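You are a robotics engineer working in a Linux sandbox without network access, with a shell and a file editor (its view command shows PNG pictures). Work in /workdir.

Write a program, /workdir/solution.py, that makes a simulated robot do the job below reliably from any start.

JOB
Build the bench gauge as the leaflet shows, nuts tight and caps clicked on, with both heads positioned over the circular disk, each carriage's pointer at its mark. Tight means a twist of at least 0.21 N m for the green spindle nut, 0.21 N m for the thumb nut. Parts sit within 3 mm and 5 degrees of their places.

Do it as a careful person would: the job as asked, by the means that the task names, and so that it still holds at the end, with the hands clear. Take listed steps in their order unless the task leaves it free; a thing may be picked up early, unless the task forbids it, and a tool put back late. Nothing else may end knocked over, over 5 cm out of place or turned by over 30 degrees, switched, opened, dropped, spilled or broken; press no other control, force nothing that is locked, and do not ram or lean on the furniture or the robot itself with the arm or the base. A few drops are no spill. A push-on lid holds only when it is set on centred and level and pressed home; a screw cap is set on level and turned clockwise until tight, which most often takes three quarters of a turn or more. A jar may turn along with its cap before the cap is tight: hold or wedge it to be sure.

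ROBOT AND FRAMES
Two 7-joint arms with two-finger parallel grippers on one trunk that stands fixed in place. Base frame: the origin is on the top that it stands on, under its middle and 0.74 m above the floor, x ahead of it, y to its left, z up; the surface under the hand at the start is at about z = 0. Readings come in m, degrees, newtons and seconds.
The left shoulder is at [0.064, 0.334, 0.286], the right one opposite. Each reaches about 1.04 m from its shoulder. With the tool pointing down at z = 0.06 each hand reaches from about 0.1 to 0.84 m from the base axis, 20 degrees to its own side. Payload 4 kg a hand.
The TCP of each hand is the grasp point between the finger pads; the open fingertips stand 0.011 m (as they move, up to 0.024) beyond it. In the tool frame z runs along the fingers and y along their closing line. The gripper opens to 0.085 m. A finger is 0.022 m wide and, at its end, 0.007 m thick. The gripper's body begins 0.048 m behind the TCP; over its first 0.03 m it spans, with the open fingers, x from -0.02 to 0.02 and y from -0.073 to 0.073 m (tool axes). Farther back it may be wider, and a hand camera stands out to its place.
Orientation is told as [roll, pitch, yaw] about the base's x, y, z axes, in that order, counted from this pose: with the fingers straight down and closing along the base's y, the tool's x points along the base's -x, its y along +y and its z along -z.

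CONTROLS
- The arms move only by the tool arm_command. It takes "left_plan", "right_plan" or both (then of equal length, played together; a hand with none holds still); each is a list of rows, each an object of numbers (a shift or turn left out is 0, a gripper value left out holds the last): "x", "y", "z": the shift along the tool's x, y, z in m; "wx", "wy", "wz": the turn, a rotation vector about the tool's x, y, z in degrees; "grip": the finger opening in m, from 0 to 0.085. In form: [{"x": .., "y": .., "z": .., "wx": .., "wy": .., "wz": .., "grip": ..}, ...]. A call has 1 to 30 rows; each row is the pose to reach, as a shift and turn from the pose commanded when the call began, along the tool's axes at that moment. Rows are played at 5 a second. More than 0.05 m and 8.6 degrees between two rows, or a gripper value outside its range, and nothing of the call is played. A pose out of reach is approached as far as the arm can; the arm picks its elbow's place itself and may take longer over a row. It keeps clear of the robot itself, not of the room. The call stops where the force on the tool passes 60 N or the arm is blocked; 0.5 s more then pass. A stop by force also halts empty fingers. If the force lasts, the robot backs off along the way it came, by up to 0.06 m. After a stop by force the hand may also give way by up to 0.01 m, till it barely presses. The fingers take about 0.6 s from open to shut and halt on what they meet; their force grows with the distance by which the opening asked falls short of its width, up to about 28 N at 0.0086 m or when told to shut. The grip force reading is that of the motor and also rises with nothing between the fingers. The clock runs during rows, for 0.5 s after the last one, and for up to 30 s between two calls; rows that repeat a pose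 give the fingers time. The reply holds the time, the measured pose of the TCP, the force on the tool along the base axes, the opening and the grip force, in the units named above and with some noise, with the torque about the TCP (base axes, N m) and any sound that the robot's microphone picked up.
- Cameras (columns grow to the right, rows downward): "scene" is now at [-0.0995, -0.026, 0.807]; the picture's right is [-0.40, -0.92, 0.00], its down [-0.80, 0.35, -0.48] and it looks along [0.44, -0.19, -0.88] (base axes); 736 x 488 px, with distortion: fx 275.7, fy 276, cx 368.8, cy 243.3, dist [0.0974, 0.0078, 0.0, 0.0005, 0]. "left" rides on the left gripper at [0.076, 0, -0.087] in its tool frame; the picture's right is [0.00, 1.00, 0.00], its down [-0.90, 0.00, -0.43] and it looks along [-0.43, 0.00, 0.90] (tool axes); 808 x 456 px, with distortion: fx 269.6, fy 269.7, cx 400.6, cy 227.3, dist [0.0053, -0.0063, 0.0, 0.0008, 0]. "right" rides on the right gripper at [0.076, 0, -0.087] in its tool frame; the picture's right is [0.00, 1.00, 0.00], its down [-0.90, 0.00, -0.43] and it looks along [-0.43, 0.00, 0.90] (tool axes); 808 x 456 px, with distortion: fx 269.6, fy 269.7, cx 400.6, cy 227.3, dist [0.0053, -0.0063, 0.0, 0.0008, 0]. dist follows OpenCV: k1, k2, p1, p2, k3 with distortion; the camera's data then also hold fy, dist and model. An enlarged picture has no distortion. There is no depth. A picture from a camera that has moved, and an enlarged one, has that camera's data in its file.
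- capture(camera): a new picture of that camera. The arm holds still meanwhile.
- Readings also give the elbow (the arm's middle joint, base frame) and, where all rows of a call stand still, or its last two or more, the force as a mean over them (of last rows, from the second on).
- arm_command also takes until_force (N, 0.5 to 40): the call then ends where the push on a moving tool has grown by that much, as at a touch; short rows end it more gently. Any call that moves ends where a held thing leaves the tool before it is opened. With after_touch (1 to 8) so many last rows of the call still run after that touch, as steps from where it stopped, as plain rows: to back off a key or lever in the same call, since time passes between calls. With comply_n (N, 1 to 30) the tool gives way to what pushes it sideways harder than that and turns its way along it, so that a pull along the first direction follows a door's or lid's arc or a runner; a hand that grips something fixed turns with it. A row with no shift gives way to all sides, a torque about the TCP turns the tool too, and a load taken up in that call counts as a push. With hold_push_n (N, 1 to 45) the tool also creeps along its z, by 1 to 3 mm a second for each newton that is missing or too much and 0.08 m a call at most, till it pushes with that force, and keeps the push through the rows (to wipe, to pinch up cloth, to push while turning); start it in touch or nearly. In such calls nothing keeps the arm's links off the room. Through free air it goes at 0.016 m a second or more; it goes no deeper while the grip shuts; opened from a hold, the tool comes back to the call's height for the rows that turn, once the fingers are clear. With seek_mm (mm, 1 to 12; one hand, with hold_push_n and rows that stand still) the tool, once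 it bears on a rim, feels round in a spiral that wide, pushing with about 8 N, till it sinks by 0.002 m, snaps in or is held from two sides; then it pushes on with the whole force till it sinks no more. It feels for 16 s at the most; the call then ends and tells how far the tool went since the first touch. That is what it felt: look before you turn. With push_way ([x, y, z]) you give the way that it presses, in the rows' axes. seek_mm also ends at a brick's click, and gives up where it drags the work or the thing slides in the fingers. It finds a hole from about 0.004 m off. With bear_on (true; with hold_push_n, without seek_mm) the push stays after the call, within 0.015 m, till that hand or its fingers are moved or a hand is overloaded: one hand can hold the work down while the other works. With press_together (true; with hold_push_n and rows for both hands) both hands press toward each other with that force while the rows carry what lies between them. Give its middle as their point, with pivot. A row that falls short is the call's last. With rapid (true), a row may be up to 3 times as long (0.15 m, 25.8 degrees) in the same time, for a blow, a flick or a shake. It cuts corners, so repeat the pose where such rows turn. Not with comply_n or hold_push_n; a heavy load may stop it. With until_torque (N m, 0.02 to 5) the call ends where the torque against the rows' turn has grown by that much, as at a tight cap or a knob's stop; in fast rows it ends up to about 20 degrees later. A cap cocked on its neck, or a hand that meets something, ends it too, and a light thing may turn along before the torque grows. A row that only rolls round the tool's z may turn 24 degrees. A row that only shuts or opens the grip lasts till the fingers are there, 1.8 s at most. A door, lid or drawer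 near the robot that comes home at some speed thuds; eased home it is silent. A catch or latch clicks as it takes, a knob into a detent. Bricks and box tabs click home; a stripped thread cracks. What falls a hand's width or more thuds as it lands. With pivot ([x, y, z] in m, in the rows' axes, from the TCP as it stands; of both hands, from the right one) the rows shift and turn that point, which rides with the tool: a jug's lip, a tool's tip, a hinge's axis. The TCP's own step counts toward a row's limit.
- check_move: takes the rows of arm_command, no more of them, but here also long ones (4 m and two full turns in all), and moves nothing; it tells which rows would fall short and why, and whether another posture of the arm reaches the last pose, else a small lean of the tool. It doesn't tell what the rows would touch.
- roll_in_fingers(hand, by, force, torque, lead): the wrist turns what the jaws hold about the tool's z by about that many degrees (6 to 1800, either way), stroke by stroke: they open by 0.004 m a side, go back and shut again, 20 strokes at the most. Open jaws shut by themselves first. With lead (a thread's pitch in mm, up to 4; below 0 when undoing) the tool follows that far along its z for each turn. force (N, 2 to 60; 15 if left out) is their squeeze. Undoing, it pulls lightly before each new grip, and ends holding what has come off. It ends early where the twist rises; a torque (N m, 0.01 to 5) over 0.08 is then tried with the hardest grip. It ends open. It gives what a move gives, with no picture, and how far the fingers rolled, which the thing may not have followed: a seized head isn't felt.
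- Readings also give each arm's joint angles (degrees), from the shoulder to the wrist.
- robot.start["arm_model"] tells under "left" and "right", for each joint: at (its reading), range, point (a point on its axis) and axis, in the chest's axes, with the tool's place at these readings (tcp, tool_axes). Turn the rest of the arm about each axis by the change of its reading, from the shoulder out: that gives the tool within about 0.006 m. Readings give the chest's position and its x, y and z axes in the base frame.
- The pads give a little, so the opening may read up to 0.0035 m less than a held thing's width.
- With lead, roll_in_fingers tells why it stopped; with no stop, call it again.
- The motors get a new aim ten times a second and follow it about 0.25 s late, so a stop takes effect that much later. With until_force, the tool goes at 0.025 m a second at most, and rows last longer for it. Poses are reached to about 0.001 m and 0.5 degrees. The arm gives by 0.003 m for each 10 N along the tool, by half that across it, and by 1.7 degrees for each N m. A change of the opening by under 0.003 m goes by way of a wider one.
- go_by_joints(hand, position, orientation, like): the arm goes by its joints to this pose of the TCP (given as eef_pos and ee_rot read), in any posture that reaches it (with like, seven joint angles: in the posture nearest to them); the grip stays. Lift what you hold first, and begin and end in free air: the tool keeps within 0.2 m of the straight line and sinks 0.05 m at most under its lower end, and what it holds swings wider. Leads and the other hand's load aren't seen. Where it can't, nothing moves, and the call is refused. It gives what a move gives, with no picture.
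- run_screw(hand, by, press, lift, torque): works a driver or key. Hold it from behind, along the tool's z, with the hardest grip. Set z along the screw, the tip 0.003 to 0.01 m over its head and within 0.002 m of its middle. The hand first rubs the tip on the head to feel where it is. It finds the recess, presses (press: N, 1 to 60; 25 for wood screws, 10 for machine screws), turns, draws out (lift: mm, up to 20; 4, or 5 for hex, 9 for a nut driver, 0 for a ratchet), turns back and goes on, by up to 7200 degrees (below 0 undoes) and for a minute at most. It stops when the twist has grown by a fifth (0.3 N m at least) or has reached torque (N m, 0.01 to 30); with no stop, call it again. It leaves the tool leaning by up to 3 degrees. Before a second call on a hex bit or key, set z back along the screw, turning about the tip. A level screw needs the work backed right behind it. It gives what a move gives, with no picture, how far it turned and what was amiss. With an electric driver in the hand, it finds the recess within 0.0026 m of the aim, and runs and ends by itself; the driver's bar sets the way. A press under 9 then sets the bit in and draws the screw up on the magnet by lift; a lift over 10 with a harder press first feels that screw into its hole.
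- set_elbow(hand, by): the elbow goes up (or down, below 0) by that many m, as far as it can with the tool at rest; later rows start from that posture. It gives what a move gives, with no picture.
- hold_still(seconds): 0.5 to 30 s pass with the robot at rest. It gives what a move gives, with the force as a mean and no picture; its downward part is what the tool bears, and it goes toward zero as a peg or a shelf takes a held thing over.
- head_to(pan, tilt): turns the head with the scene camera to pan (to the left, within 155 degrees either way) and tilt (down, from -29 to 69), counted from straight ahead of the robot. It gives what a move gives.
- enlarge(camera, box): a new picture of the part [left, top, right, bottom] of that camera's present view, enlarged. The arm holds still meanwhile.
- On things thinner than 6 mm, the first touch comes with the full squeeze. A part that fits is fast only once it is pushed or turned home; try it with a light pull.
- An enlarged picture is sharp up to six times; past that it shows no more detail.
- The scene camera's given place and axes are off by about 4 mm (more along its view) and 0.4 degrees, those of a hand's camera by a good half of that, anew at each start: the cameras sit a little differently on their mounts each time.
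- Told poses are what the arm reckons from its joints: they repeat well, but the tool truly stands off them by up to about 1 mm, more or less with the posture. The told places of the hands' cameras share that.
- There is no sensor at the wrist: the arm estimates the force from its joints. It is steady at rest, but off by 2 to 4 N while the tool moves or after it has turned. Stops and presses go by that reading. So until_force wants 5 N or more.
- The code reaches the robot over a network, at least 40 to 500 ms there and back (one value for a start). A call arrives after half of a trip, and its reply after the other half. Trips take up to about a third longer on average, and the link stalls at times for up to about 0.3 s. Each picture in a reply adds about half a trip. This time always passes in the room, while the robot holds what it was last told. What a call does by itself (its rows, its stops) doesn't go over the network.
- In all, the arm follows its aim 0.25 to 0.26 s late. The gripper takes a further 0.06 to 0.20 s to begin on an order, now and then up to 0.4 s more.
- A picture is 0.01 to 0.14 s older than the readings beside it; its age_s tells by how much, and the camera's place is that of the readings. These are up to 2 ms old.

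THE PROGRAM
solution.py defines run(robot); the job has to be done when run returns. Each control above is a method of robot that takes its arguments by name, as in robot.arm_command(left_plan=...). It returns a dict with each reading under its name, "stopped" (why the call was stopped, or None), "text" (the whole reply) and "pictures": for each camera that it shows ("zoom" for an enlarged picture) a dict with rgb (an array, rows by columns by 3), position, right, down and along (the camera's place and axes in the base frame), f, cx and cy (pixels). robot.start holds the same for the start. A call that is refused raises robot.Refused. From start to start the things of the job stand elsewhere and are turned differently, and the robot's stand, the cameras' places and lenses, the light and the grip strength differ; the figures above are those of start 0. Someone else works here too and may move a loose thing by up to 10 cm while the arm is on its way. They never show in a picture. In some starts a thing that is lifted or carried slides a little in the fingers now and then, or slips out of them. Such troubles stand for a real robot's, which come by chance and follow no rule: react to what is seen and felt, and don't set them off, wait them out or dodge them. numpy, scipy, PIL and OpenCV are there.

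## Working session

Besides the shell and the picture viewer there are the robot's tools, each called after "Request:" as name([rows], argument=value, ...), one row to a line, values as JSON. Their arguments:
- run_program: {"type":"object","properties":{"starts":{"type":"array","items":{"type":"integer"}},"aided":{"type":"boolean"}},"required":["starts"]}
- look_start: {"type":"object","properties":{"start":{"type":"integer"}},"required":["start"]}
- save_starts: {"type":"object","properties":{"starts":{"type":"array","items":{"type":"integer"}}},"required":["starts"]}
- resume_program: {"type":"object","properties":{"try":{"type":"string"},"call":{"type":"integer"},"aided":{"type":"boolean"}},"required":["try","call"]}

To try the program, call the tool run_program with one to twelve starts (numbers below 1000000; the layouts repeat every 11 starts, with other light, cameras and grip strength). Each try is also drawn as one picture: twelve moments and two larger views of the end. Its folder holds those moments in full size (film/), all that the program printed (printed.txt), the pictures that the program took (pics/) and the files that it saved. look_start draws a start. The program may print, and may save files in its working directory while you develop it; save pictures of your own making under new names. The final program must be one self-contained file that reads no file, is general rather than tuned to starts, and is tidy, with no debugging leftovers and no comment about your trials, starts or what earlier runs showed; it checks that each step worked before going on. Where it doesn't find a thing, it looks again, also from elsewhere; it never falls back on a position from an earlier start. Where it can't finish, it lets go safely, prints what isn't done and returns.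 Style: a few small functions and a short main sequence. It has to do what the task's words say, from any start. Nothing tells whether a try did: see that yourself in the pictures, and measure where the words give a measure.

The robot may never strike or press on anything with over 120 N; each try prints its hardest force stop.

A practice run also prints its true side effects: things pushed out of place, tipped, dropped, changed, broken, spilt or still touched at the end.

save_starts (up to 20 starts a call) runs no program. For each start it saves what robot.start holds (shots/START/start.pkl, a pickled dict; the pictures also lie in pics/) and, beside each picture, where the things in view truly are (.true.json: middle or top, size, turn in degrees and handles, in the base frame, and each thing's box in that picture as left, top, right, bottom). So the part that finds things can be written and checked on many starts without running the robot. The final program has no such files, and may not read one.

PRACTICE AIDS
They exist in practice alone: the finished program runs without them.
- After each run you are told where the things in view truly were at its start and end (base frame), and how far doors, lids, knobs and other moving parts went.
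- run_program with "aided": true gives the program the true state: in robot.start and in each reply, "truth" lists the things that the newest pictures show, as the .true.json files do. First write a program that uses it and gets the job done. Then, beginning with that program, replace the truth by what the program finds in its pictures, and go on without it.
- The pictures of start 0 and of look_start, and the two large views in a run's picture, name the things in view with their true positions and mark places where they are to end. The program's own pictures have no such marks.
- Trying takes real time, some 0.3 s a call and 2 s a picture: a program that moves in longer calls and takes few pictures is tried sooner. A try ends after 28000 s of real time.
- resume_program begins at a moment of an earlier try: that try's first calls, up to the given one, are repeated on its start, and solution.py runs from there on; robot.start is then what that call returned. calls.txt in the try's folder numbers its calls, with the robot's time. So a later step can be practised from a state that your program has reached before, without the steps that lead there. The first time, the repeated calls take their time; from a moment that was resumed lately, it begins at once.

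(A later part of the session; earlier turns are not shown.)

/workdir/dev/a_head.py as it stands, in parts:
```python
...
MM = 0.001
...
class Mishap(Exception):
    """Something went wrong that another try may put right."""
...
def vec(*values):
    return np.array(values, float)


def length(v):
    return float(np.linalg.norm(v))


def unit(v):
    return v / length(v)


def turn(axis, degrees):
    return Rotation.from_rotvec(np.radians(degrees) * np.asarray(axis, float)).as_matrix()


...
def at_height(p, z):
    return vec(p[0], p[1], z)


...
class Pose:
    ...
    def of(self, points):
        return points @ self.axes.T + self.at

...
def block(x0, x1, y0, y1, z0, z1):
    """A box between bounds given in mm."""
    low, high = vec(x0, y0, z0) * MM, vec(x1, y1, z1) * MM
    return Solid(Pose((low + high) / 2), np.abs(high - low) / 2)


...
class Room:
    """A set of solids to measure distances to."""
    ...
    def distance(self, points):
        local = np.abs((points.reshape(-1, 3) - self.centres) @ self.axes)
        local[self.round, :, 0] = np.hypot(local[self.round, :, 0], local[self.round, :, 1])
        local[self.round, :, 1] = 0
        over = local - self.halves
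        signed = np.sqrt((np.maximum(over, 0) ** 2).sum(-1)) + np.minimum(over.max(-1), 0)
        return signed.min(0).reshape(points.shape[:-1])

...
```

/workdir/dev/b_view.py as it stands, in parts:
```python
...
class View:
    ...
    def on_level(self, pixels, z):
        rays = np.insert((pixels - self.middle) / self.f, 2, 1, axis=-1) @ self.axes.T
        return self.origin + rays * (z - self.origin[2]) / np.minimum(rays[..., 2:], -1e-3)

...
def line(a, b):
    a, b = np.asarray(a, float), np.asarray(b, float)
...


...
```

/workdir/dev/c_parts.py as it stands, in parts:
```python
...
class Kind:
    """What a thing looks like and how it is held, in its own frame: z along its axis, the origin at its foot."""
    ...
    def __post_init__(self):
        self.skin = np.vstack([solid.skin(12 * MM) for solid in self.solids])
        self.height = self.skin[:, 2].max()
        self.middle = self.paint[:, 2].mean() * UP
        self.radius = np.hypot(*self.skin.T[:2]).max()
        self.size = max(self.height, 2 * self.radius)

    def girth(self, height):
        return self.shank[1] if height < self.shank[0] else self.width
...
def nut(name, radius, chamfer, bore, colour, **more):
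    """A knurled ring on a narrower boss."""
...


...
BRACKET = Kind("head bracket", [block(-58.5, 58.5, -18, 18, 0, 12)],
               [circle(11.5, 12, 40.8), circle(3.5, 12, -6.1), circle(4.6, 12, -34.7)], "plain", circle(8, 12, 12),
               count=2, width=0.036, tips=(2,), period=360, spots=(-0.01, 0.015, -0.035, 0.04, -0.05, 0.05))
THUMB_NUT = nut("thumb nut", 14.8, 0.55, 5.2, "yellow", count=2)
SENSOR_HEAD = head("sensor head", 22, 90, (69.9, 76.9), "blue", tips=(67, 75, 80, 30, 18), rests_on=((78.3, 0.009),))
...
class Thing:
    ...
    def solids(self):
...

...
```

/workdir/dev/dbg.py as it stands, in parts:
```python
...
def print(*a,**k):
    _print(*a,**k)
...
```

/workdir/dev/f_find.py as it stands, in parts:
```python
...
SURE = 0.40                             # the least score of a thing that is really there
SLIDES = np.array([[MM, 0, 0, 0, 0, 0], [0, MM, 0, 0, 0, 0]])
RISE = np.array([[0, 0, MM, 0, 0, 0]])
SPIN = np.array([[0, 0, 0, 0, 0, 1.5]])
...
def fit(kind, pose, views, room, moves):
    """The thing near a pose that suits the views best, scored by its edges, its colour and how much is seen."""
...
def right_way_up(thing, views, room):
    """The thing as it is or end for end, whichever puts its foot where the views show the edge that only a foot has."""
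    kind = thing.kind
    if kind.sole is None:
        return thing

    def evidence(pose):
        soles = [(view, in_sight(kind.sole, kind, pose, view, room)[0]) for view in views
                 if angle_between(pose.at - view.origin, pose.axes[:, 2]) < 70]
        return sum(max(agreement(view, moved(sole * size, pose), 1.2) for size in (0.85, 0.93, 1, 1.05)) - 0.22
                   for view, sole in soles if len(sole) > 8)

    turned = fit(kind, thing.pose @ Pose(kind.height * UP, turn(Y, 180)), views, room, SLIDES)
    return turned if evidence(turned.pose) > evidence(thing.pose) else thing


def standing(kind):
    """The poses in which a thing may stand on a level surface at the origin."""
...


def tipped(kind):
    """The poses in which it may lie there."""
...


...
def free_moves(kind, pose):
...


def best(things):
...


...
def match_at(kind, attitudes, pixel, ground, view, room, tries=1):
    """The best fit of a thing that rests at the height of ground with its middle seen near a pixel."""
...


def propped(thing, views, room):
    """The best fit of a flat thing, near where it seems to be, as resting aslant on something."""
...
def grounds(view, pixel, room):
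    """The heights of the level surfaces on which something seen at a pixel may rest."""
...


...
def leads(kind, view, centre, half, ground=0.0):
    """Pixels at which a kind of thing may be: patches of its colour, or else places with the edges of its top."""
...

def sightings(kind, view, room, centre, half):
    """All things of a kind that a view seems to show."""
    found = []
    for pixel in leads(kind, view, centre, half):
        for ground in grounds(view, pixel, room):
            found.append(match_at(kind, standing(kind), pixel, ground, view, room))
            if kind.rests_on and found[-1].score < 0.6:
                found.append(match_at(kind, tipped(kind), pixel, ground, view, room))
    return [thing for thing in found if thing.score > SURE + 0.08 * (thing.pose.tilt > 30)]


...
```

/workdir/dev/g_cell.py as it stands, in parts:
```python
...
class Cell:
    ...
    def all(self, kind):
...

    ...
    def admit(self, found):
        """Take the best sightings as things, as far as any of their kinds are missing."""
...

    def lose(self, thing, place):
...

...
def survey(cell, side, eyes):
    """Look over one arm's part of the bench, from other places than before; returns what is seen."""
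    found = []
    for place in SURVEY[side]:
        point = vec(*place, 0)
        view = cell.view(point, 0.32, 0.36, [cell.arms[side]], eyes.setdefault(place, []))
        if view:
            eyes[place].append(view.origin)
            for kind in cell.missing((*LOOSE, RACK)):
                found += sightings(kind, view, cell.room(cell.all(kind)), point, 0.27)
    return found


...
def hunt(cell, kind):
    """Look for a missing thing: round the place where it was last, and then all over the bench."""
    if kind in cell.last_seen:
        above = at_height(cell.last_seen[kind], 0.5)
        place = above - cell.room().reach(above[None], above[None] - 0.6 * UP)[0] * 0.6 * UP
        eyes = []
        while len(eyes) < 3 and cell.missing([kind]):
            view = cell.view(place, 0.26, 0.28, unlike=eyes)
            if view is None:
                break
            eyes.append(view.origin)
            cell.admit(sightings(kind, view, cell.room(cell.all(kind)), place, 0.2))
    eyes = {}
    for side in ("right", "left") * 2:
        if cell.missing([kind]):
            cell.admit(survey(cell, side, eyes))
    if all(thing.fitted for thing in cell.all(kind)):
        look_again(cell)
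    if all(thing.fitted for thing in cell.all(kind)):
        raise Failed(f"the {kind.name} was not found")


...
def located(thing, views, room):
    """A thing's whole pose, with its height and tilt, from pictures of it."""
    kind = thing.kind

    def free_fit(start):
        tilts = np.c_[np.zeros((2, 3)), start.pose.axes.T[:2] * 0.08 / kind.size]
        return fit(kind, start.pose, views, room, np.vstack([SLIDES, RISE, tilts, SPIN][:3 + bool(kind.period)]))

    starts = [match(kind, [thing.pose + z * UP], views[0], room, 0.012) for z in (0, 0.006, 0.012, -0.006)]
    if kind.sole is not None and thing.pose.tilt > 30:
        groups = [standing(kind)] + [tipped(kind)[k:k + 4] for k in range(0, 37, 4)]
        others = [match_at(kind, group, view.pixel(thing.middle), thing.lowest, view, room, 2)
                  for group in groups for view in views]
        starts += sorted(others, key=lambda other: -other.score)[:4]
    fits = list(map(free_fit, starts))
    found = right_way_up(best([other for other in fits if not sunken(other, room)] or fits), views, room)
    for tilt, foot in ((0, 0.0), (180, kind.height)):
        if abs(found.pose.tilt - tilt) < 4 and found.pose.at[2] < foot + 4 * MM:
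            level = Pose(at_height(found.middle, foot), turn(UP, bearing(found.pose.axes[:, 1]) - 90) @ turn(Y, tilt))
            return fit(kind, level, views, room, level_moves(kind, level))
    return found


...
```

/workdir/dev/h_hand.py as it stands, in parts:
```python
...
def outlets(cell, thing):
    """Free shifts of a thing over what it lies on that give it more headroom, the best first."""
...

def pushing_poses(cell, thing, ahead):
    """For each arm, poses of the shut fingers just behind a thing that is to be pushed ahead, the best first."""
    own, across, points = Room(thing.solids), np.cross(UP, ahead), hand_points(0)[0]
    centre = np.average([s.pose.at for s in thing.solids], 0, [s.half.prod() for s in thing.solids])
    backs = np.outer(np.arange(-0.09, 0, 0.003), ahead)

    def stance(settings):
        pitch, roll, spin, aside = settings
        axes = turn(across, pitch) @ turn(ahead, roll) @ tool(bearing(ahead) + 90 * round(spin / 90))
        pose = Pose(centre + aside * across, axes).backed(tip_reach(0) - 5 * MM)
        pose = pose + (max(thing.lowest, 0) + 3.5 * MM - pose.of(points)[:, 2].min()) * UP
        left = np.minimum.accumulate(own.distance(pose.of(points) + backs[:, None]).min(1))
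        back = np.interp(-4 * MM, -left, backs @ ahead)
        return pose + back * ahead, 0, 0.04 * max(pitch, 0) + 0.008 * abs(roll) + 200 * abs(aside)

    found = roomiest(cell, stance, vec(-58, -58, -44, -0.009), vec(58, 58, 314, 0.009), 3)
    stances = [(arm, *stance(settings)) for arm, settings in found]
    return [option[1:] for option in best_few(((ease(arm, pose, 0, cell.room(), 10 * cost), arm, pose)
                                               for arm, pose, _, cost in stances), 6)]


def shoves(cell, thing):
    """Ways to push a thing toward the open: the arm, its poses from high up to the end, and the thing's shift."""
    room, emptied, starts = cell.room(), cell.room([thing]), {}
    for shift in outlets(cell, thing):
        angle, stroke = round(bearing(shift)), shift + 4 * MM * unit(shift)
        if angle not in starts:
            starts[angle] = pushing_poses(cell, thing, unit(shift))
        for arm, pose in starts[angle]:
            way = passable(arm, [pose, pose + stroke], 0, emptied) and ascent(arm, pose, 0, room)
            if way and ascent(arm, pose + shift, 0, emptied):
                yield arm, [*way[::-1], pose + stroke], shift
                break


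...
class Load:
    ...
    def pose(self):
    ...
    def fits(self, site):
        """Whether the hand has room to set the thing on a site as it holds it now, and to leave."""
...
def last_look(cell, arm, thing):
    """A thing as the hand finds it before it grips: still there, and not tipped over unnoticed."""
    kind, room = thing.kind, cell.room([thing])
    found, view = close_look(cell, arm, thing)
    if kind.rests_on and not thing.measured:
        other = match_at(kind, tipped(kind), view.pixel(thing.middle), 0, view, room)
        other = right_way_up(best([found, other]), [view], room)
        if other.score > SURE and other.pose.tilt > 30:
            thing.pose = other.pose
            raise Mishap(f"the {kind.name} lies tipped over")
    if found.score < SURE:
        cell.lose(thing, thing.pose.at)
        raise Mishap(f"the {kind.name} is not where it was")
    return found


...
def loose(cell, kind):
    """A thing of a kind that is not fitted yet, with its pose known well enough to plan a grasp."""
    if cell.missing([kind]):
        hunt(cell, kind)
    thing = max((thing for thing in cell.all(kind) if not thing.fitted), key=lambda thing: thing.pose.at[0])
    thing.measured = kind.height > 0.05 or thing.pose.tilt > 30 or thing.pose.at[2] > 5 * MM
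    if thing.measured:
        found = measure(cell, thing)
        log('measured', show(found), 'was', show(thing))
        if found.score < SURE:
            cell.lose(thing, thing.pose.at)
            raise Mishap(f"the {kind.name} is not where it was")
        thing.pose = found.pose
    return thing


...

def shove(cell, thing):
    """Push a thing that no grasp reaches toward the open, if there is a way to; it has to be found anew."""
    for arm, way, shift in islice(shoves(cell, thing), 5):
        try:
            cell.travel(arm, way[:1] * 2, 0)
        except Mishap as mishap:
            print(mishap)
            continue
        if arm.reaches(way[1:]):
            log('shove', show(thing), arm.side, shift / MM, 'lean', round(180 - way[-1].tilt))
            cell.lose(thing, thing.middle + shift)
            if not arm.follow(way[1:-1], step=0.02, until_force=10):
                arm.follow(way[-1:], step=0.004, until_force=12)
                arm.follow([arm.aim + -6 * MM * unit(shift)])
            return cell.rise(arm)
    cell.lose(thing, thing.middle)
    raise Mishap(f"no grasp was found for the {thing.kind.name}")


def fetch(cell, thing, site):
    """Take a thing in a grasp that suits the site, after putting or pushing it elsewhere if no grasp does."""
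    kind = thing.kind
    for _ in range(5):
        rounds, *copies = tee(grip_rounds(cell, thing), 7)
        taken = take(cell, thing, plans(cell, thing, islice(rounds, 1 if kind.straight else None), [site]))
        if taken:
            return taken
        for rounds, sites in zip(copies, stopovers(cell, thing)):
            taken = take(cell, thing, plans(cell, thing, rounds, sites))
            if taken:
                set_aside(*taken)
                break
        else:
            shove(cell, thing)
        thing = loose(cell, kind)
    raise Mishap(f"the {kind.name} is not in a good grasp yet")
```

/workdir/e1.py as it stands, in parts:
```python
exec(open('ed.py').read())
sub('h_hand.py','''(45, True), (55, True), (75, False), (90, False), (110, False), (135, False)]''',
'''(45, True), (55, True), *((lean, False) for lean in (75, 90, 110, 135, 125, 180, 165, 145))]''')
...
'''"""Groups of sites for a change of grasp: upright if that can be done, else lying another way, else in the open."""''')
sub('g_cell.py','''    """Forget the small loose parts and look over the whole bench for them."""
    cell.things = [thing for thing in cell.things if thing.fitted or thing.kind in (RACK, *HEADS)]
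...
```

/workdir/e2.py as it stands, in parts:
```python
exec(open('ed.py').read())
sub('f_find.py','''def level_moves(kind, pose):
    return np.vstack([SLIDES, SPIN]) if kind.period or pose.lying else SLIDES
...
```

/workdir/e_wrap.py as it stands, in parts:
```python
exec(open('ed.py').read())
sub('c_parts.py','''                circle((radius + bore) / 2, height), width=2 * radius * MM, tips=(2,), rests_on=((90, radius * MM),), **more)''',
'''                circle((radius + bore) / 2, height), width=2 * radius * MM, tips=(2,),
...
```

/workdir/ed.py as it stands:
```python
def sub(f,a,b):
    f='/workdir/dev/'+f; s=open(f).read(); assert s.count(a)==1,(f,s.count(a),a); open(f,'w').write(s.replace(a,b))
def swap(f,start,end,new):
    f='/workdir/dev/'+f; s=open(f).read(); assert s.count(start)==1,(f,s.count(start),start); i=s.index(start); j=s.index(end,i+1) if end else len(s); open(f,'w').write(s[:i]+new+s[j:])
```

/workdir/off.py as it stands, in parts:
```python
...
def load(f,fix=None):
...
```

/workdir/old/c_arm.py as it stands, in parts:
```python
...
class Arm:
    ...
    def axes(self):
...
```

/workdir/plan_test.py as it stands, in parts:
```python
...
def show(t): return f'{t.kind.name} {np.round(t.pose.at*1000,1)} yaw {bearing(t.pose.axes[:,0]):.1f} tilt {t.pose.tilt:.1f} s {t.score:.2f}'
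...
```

View /workdir/view/m.png

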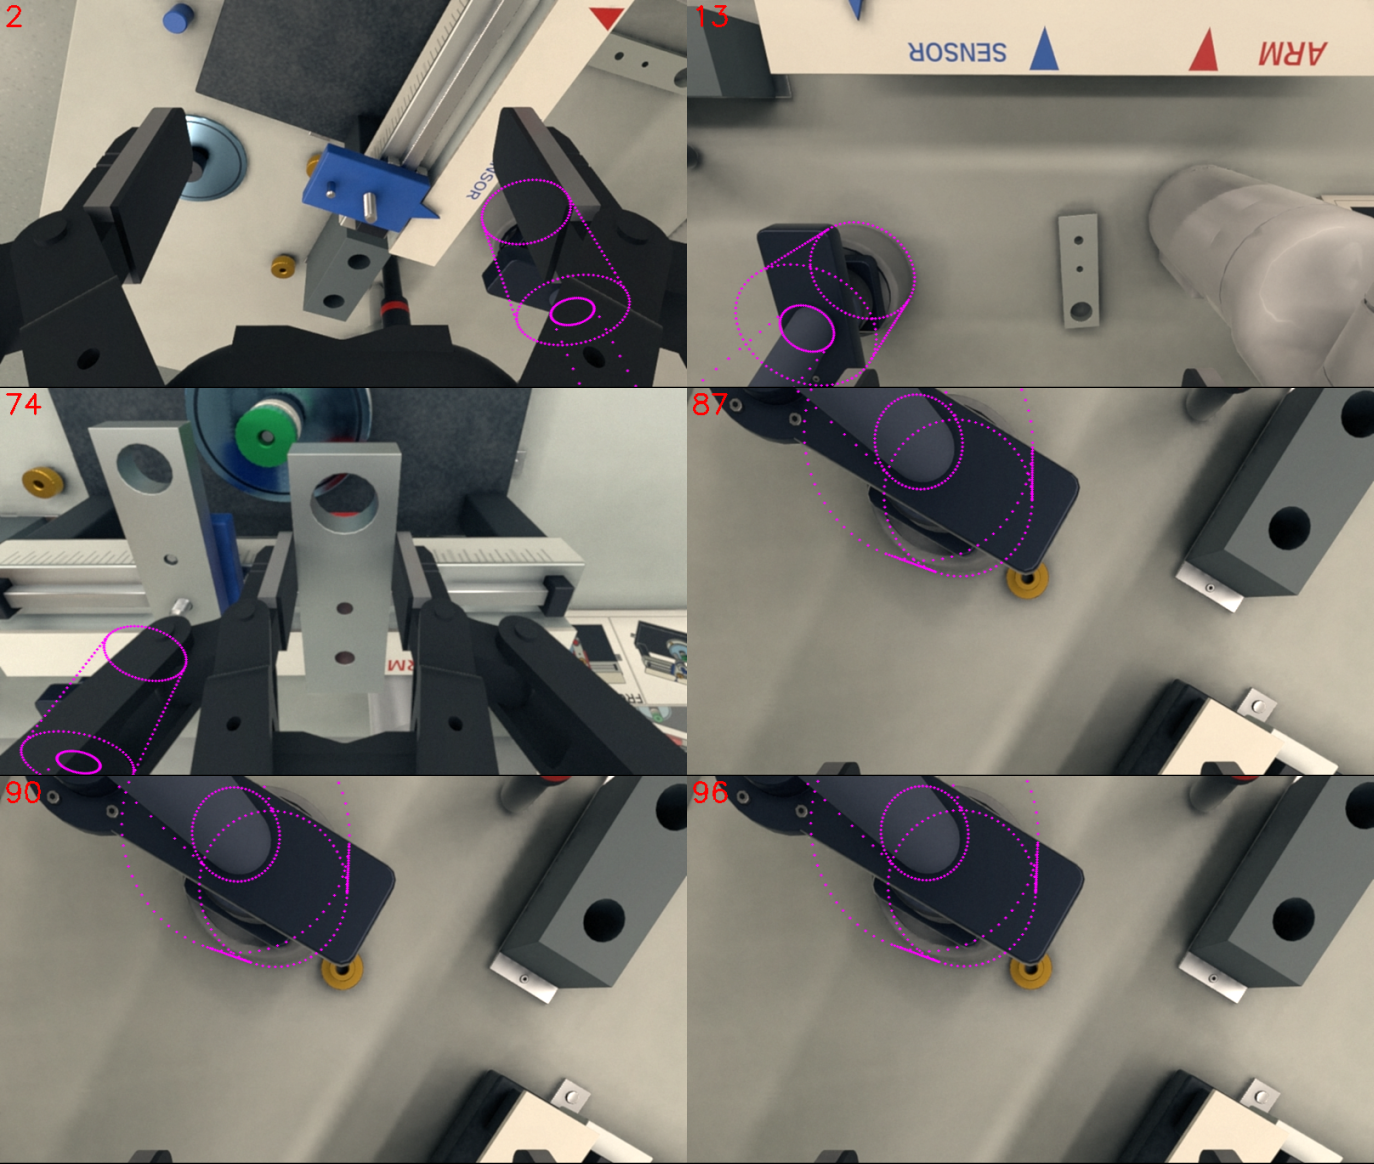

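View /workdir/view/b.png

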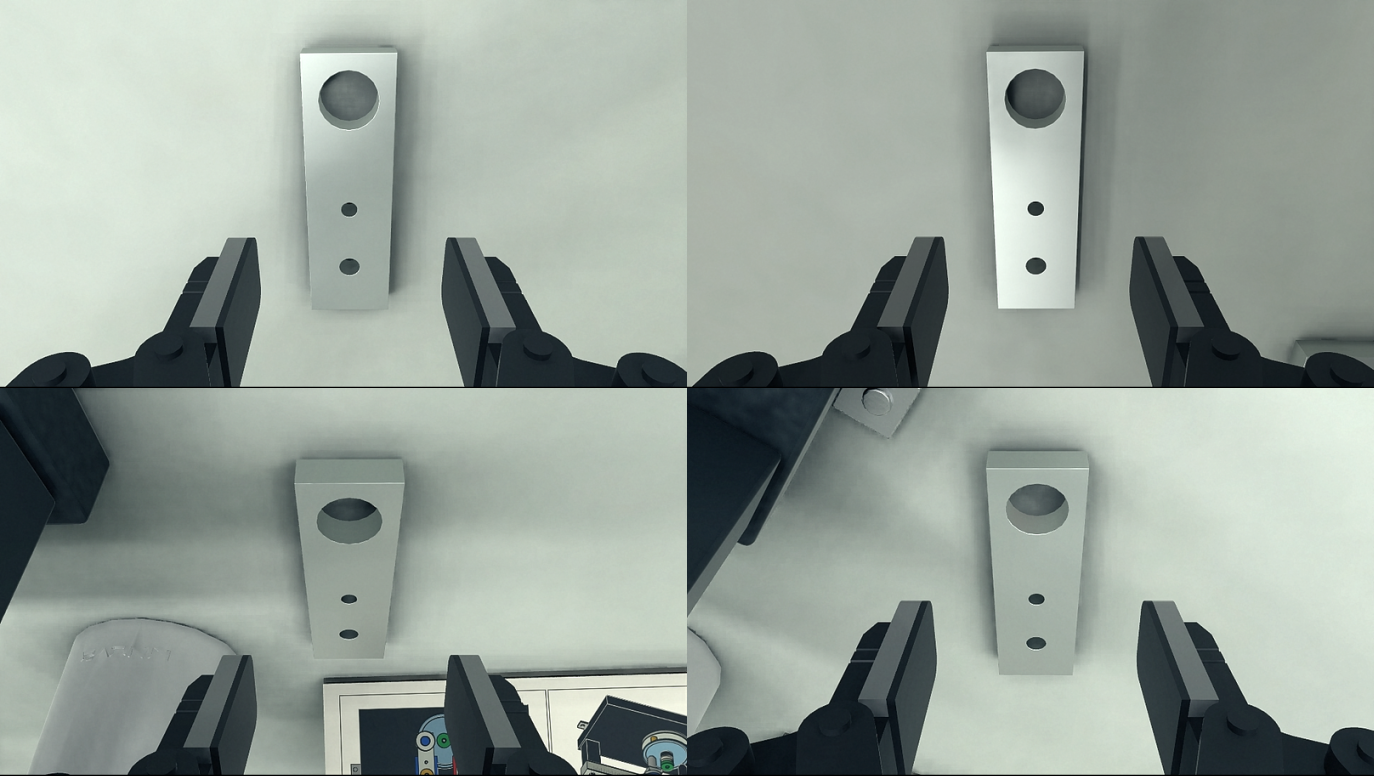

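```bash
cd /workdir; cat > p4.py <<'EOF'
exec(open('plan_test.py').read().split("if __name__")[0])
def V(d,n): return load(f'runs/{d}/v{n:03d}.pkl')
a,b=V('034_start7',13),V('034_start7',87)
for pa,pb in (((757-687,225),(1081-687,477-387)),((836-687,224),(1032-687,573-387))):
    zs=np.arange(0.08,0.18,0.001); d=[length(a.on_level(vec(*pa)/.85,z)-b.on_level(vec(*pb)/.85,z)) for z in zs]; z=zs[np.argmin(d)]
    print(z,min(d),a.on_level(vec(*pa)/.85,z),b.on_level(vec(*pb)/.85,z))
print(b.on_level(vec(730-687,410-387)/.85,z))
EOF
python p4.py
cat > e3.py <<'EOF'
exec(open('ed.py').read())
sub('c_parts.py','''        self.size = max(self.height, 2 * self.radius)
''','''        self.size = max(self.height, 2 * self.radius)
        self.flat = self.size > 2.5 * self.height
''')
sub('c_parts.py','''THUMB_NUT = nut(''','''EDGEWISE = Kind("bracket on its edge", [block(-58.5, 58.5, -6, 6, 0, 36)], [], "plain", line((-40, 0, 36), (40, 0, 36)),
                period=180)
THUMB_NUT = nut(''')
sub('f_find.py','''def sightings(kind, view, room, centre, half):
    """All things of a kind that a view seems to show."""
    found = []
    for pixel in leads(kind, view, centre, half):
        for ground in grounds(view, pixel, room):
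            found.append(match_at(kind, standing(kind), pixel, ground, view, room))
            if kind.rests_on and found[-1].score < 0.6:
                found.append(match_at(kind, tipped(kind), pixel, ground, view, room))
    return [thing for thing in found if thing.score > SURE + 0.08 * (thing.pose.tilt > 30)]
''','''def sightings(kind, view, room, centre, half, fallen=False):
    """All things of a kind that a view seems to show; a flat one that has fallen may rest aslant or on its edge."""
    found = []
    for pixel in leads(kind, view, centre, half):
        for ground in grounds(view, pixel, room):
            level = match_at(kind, standing(kind), pixel, ground, view, room)
            found.append(level)
            if kind.rests_on and level.score < 0.6:
                found.append(match_at(kind, tipped(kind), pixel, ground, view, room))
            if fallen and kind.flat and 0.12 < level.score < 0.6:
                found += [thing for thing in [propped(level, [view], room)] if thing.score > max(level.score + 0.1, 0.55)]
    for edge in sightings(EDGEWISE, view, room, centre, half) if fallen and kind is BRACKET else ():
        found.append(Thing(kind, edge.pose @ Pose(vec(0, 6, 18) * MM, turn(X, 90)), edge.score))
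    return [thing for thing in found if thing.score > SURE + 0.08 * (thing.pose.tilt > 30)]
''')
sub('g_cell.py','''found += sightings(kind, view, cell.room(cell.all(kind)), point, 0.27)''','''found += sightings(kind, view, cell.room(cell.all(kind)), point, 0.27, kind in cell.last_seen)''')
sub('g_cell.py','''cell.admit(sightings(kind, view, cell.room(cell.all(kind)), place, 0.2))''','''cell.admit(sightings(kind, view, cell.room(cell.all(kind)), place, 0.2, True))''')
sub('g_cell.py','''    kind = thing.kind

    def free_fit(start):
        tilts = np.c_[np.zeros((2, 3)), start.pose.axes.T[:2] * 0.08 / kind.size]
        return fit(kind, start.pose, views, room, np.vstack([SLIDES, RISE, tilts, SPIN][:3 + bool(kind.period)]))

''','''    kind = thing.kind
''')
sub('g_cell.py','''    fits = list(map(free_fit, starts))
''','''    fits = [fit(kind, start.pose, views, room, free_moves(kind, start.pose)) for start in starts]
    if kind.flat and best(fits).score < 0.5 and not thing.pose.lying:
        fits.append(propped(thing, views, room))
''')
sub('h_hand.py','''    if found.score < SURE:
        cell.lose(thing, thing.pose.at)
        raise Mishap(f"the {kind.name} is not where it was")
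    return found
''','''    if kind.flat and not thing.measured and found.score < SURE + 0.05:
        other = propped(thing, [view], room)
        if other.score > max(found.score, SURE - 0.05) + 0.1 and other.pose.tilt > 4:
            thing.pose = other.pose
            raise Mishap(f"the {kind.name} rests aslant")
    if found.score < SURE:
        cell.lose(thing, thing.pose.at)
        raise Mishap(f"the {kind.name} is not where it was")
    return found
''')
sub('h_hand.py','''kind.height > 0.05 or thing.pose.tilt > 30 or thing.pose.at[2] > 5 * MM''','''kind.height > 0.05 or thing.pose.tilt > 4 or abs(thing.pose.at[2]) > 5 * MM''')
# pushing at a given height
sub('h_hand.py','''def pushing_poses(cell, thing, ahead):
    """For each arm, poses of the shut fingers just behind a thing that is to be pushed ahead, the best first."""''',
'''def falls(cell, thing):
    """The pushes that topple a flat thing from its edge, the one toward the most room first."""
    walls, skin = Room(cell.room([thing]).solids[1:]), thing.pose.of(thing.kind.skin)
    shifts = [side * 0.02 * unit(at_height(thing.pose.axes[:, 2], 0)) for side in (-1, 1)]
    return sorted(shifts, key=lambda shift: -walls.distance(skin + 1.8 * shift).min())


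def pushing_poses(cell, thing, ahead, height):
    """For each arm, poses of the shut fingers just behind a thing that is to be pushed ahead, the best first."""''')
sub('h_hand.py','''max(thing.lowest, 0) + 3.5 * MM - pose.of(points)''','''max(thing.lowest, 0) + height - pose.of(points)''')
sub('h_hand.py','''def shoves(cell, thing):
    """Ways to push a thing toward the open: the arm, its poses from high up to the end, and the thing's shift."""
    room, emptied, starts = cell.room(), cell.room([thing]), {}
    for shift in outlets(cell, thing):''','''def shoves(cell, thing, shifts, height):
    """Ways to push a thing by one of the shifts: the arm, its poses from high up to the end, and that shift."""
    room, emptied, starts = cell.room(), cell.room([thing]), {}
    for shift in shifts:''')
sub('h_hand.py','''pushing_poses(cell, thing, unit(shift))''','''pushing_poses(cell, thing, unit(shift), height)''')
sub('h_hand.py','''def shove(cell, thing):
    """Push a thing that no grasp reaches toward the open, if there is a way to; it has to be found anew."""
    for arm, way, shift in islice(shoves(cell, thing), 5):''','''def shove(cell, thing, shifts, height):
    """Push a thing by one of the shifts, with the fingertips so high over its support; it has to be found anew."""
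    for arm, way, shift in islice(shoves(cell, thing, shifts, height), 5):''')
sub('h_hand.py','''    for _ in range(5):
        rounds, *copies''','''    for _ in range(5):
        if kind is BRACKET and thing.pose.tilt > 60:
            shove(cell, thing, falls(cell, thing), 27 * MM)
            raise Mishap(f"the {kind.name} stood on its edge")
        rounds, *copies''')
sub('h_hand.py','''            shove(cell, thing)
''','''            shove(cell, thing, outlets(cell, thing), 3.5 * MM)
''')
EOF
python e3.py; sed -n 150,290p runs/034_start2/log.txt | grep -n "^##\|^take\|^inhand\|^short\|^confirm\|^measured\|check r" | cut -c1-200 | head; grep -n "^##\|^take\|^inhand\|^short\|^confirm\|^measured" runs/034_start2/log.txt | sed -n '/disk rests/,/Next: disk$/p' | cut -c1-190
```

```text
0.09500000000000001 0.0025188717279218706 [0.0735 0.0318 0.095 ] [0.0713 0.0306 0.095 ]
0.08800000000000001 0.0007549687627428952 [ 0.0725 -0.0234  0.088 ] [ 0.0731 -0.0229  0.088 ]
[-0.1013 -0.0298  0.088 ]
6:inhand turntable [(0.49, array([1., 0., 0.]), 0.0), (0.55, array([ 1.9, -0. , -0.4]), 1.3)]
11:short turntable [-0.8881  0.7706 -0.0981]
16:confirm turntable [ 325.2 -269.3   50. ] yaw 179.2 tilt 0.0 s 0.62 [-0.1289  1.0274  0.    ]
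17:## Next: disk rests
28:take disk rest [ 309.4 -531.6    0. ] yaw 135.0 tilt 0.0 s 0.78 was disk rest [ 309.7 -531.9    0. ] yaw 135.0 tilt 0.0 s 0.75 right lean 15 0.03
36:inhand disk rest [(0.58, array([-0.,  0.,  0.]), 0.0), (0.58, array([ 0.1,  0. , -0.1]), 0.1)]
39:inhand disk rest [(0.6, array([ 1.3, -0. , -0. ]), 0.0), (0.64, array([0.9, 0. , 0.5]), -0.5)]
42:short disk rest [-0.0161  0.0842  0.4642]
47:confirm disk rest [ 275.8 -268.9   60. ] yaw 180.0 tilt 0.0 s 0.76 [-0.7624 -0.053   0.    ]
58:## the left arm cannot come down there
166:## Next: disk rests
177:take disk rest [ 309.4 -531.6    0. ] yaw 135.0 tilt 0.0 s 0.78 was disk rest [ 309.7 -531.9    0. ] yaw 135.0 tilt 0.0 s 0.75 right lean 15 0.03
185:inhand disk rest [(0.58, array([-0.,  0.,  0.]), 0.0), (0.58, array([ 0.1,  0. , -0.1]), 0.1)]
188:inhand disk rest [(0.6, array([ 1.3, -0. , -0. ]), 0.0), (0.64, array([0.9, 0. , 0.5]), -0.5)]
191:short disk rest [-0.0161  0.0842  0.4642]
196:confirm disk rest [ 275.8 -268.9   60. ] yaw 180.0 tilt 0.0 s 0.76 [-0.7624 -0.053   0.    ]
207:## the left arm cannot come down there
213:take disk rest [ 152.4 -256.4    0. ] yaw -75.0 tilt 0.0 s 0.76 was disk rest [ 152.5 -255.9    0. ] yaw -75.0 tilt 0.0 s 0.70 left lean 30 0.03
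224:inhand disk rest [(0.31, array([-1.3,  0. ,  0. ]), 0.0), (0.65, array([ 0.5, -0. , -2.3]), 5.3)]
225:## the disk rest sits askew in the fingers
226:## there is no way to carry the disk rest
227:## there is no way to carry the disk rest
234:## there is no way to carry the disk rest
241:## there is no way to carry the disk rest
319:take disk rest [  83.6 -403.6    0. ] yaw 120.0 tilt 0.0 s 0.79 was disk rest [  83.7 -403.8    0. ] yaw 120.0 tilt 0.0 s 0.73 right lean 45 0.03
330:inhand disk rest [(np.float64(0.53), array([-0.4,  0. ,  0. ]), 0.0), (np.float64(0.6), array([ 0.2,  0. , -0.9]), -0.2)]
338:short disk rest [ 2.467  -4.8649  0.7262]
343:confirm disk rest [ 350.3 -314.2   60. ] yaw 120.1 tilt 0.0 s 0.25 [ 0.9277 -3.6105  0.    ]
346:confirm2 disk rest [ 351.  -315.8   64.9] yaw 120.1 tilt 4.9 s 0.39 [ 1.6421 -5.137   4.8621]
347:## the disk rest did not stay in its place
408:measured disk rest [ 345.6 -296.8   60.1] yaw -0.0 tilt 0.4 s 0.78 was disk rest [ 345.6 -292.6   68.5] yaw 0.0 tilt 0.0 s 0.57
415:take disk rest [ 345.7 -296.4   60.1] yaw 120.0 tilt 0.4 s 0.74 was disk rest [ 345.6 -296.8   60.1] yaw 120.0 tilt 0.4 s 0.57 right lean 0 0.03
422:inhand disk rest [(0.46, array([-0.,  0.,  0.]), 0.0), (0.5, array([ 0.7, -0. , -1.5]), -0.6)]
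426:short disk rest [-1.5167 -1.9149 -0.2666]
431:confirm disk rest [ 348.4 -312.5   60. ] yaw 135.8 tilt 0.0 s 0.75 [-1.5749 -1.6298  0.    ]
437:confirm2 disk rest [ 348.5 -312.6   60.5] yaw 135.8 tilt 0.3 s 0.74 [-1.4696 -1.7815  0.4544]
459:measured disk rest [273.3   4.8  21. ] yaw 85.8 tilt 91.1 s 0.17 was disk rest [286.8  13.1  22.8] yaw -105.3 tilt 90.0 s 0.49
460:## the disk rest is not where it was
513:measured disk rest [ 362.3 -372.1   37.6] yaw -173.5 tilt 86.4 s 0.70 was disk rest [ 371.5 -379.5   35.8] yaw 97.1 tilt 90.0 s 0.59
520:take disk rest [ 362.5 -372.3   37.6] yaw -174.1 tilt 86.4 s 0.74 was disk rest [ 362.3 -372.1   37.6] yaw -174.2 tilt 86.4 s 0.59 right lean 30 0.03
530:inhand disk rest [(0.73, array([0.4, 0. , 0. ]), 0.0), (0.77, array([-0. ,  0. ,  0.7]), 0.1)]
537:short disk rest [ 0.0441 -0.0076  0.3592]
542:confirm disk rest [ 350.2 -228.8   60. ] yaw 74.2 tilt 0.0 s 0.85 [0.0629 0.0456 0.    ]
543:## Next: disk
```

```bash
cd /workdir; ls; ls dev; wc -l dev/*.py; grep -n "SURROUNDINGS" -A25 dev/c_parts.py | head -80
```

```text
C0.pkl
__pycache__
body.py
body2.py
body3.py
body4.py
body5.py
bodypts.pkl
cal43.pkl
cover.py
cover2.py
crop.py
dev
e1.py
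e2.py
e3.py
e_wrap.py
ed.py
fin.sh
geo.py
hf.py
lg.sh
lint.py
log.txt
lst.py
mc.py
mc2.py
mk.sh
mkres.py
mont.py
off.py
old
p1.py
p2.py
p3.py
p4.py
p5.py
p6.py
p7.py
pics
plan_test.py
prof
prof.py
pt10.py
pt11.py
pt12.py
pt13.py
pt14.py
pt15.py
pt2.py
pt3.py
pt4.py
pt5.py
pt6.py
pt7.py
pt8.py
pt9.py
r43.py
recal.py
runs
shots
solution.py
start0
t.py
t1.py
t10.py
t11.py
t12.py
t13.py
t14.py
t15.py
t16.py
t17.py
t18.py
t19.py
t2.py
t3.py
t4.py
t5.py
t6.py
t7.py
t8.py
t9.py
tri.py
view
vv.py
vv2.py
a_head.py
b_view.py
c_parts.py
d_arm.py
dbg.py
e_ways.py
f_find.py
g_cell.py
h_hand.py
i_job.py
t_body.py
t_cal.py
t_drop.py
t_nut.py
t_probe.py
t_res.py
t_stress.py
t_survey.py
t_tumble.py
t_wall.py
   190 dev/a_head.py
   151 dev/b_view.py
   173 dev/c_parts.py
   222 dev/d_arm.py
    37 dev/dbg.py
   150 dev/e_ways.py
   165 dev/f_find.py
   291 dev/g_cell.py
   578 dev/h_hand.py
   278 dev/i_job.py
    29 dev/t_body.py
    15 dev/t_cal.py
    25 dev/t_drop.py
    33 dev/t_nut.py
    31 dev/t_probe.py
    26 dev/t_res.py
    27 dev/t_stress.py
     8 dev/t_survey.py
    37 dev/t_tumble.py
    58 dev/t_wall.py
  2524 total
149:SURROUNDINGS = [block(-900, 900, -1500, 1500, -200, 0),                             # the bench
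150-                drum(52, 0, 120), drum(20, 0, 900),                                 # the trunk
151-                *shoulders(39, 0), *shoulders(45, 27), *shoulders(51, 38), *shoulders(64, 220),
152-                block(-200, 40, -880, -420, 0, 280)]                                # the leaflet's easel
153-
154-
155-@dataclass(eq=False)
156-class Thing:
157-    kind: Kind
158-    pose: Pose
159-    score: float = 1.0
160-    fitted: bool = False
161-    measured: bool = False          # whether its pose comes from two views
162-
163-    @property
164-    def solids(self):
165-        return placed(self.kind.solids, self.pose)
166-
167-    @property
168-    def middle(self):
169-        return self.pose.of(self.kind.middle)
170-
171-    @property
172-    def lowest(self):
173-        return self.pose.of(self.kind.skin)[:, 2].min()
```

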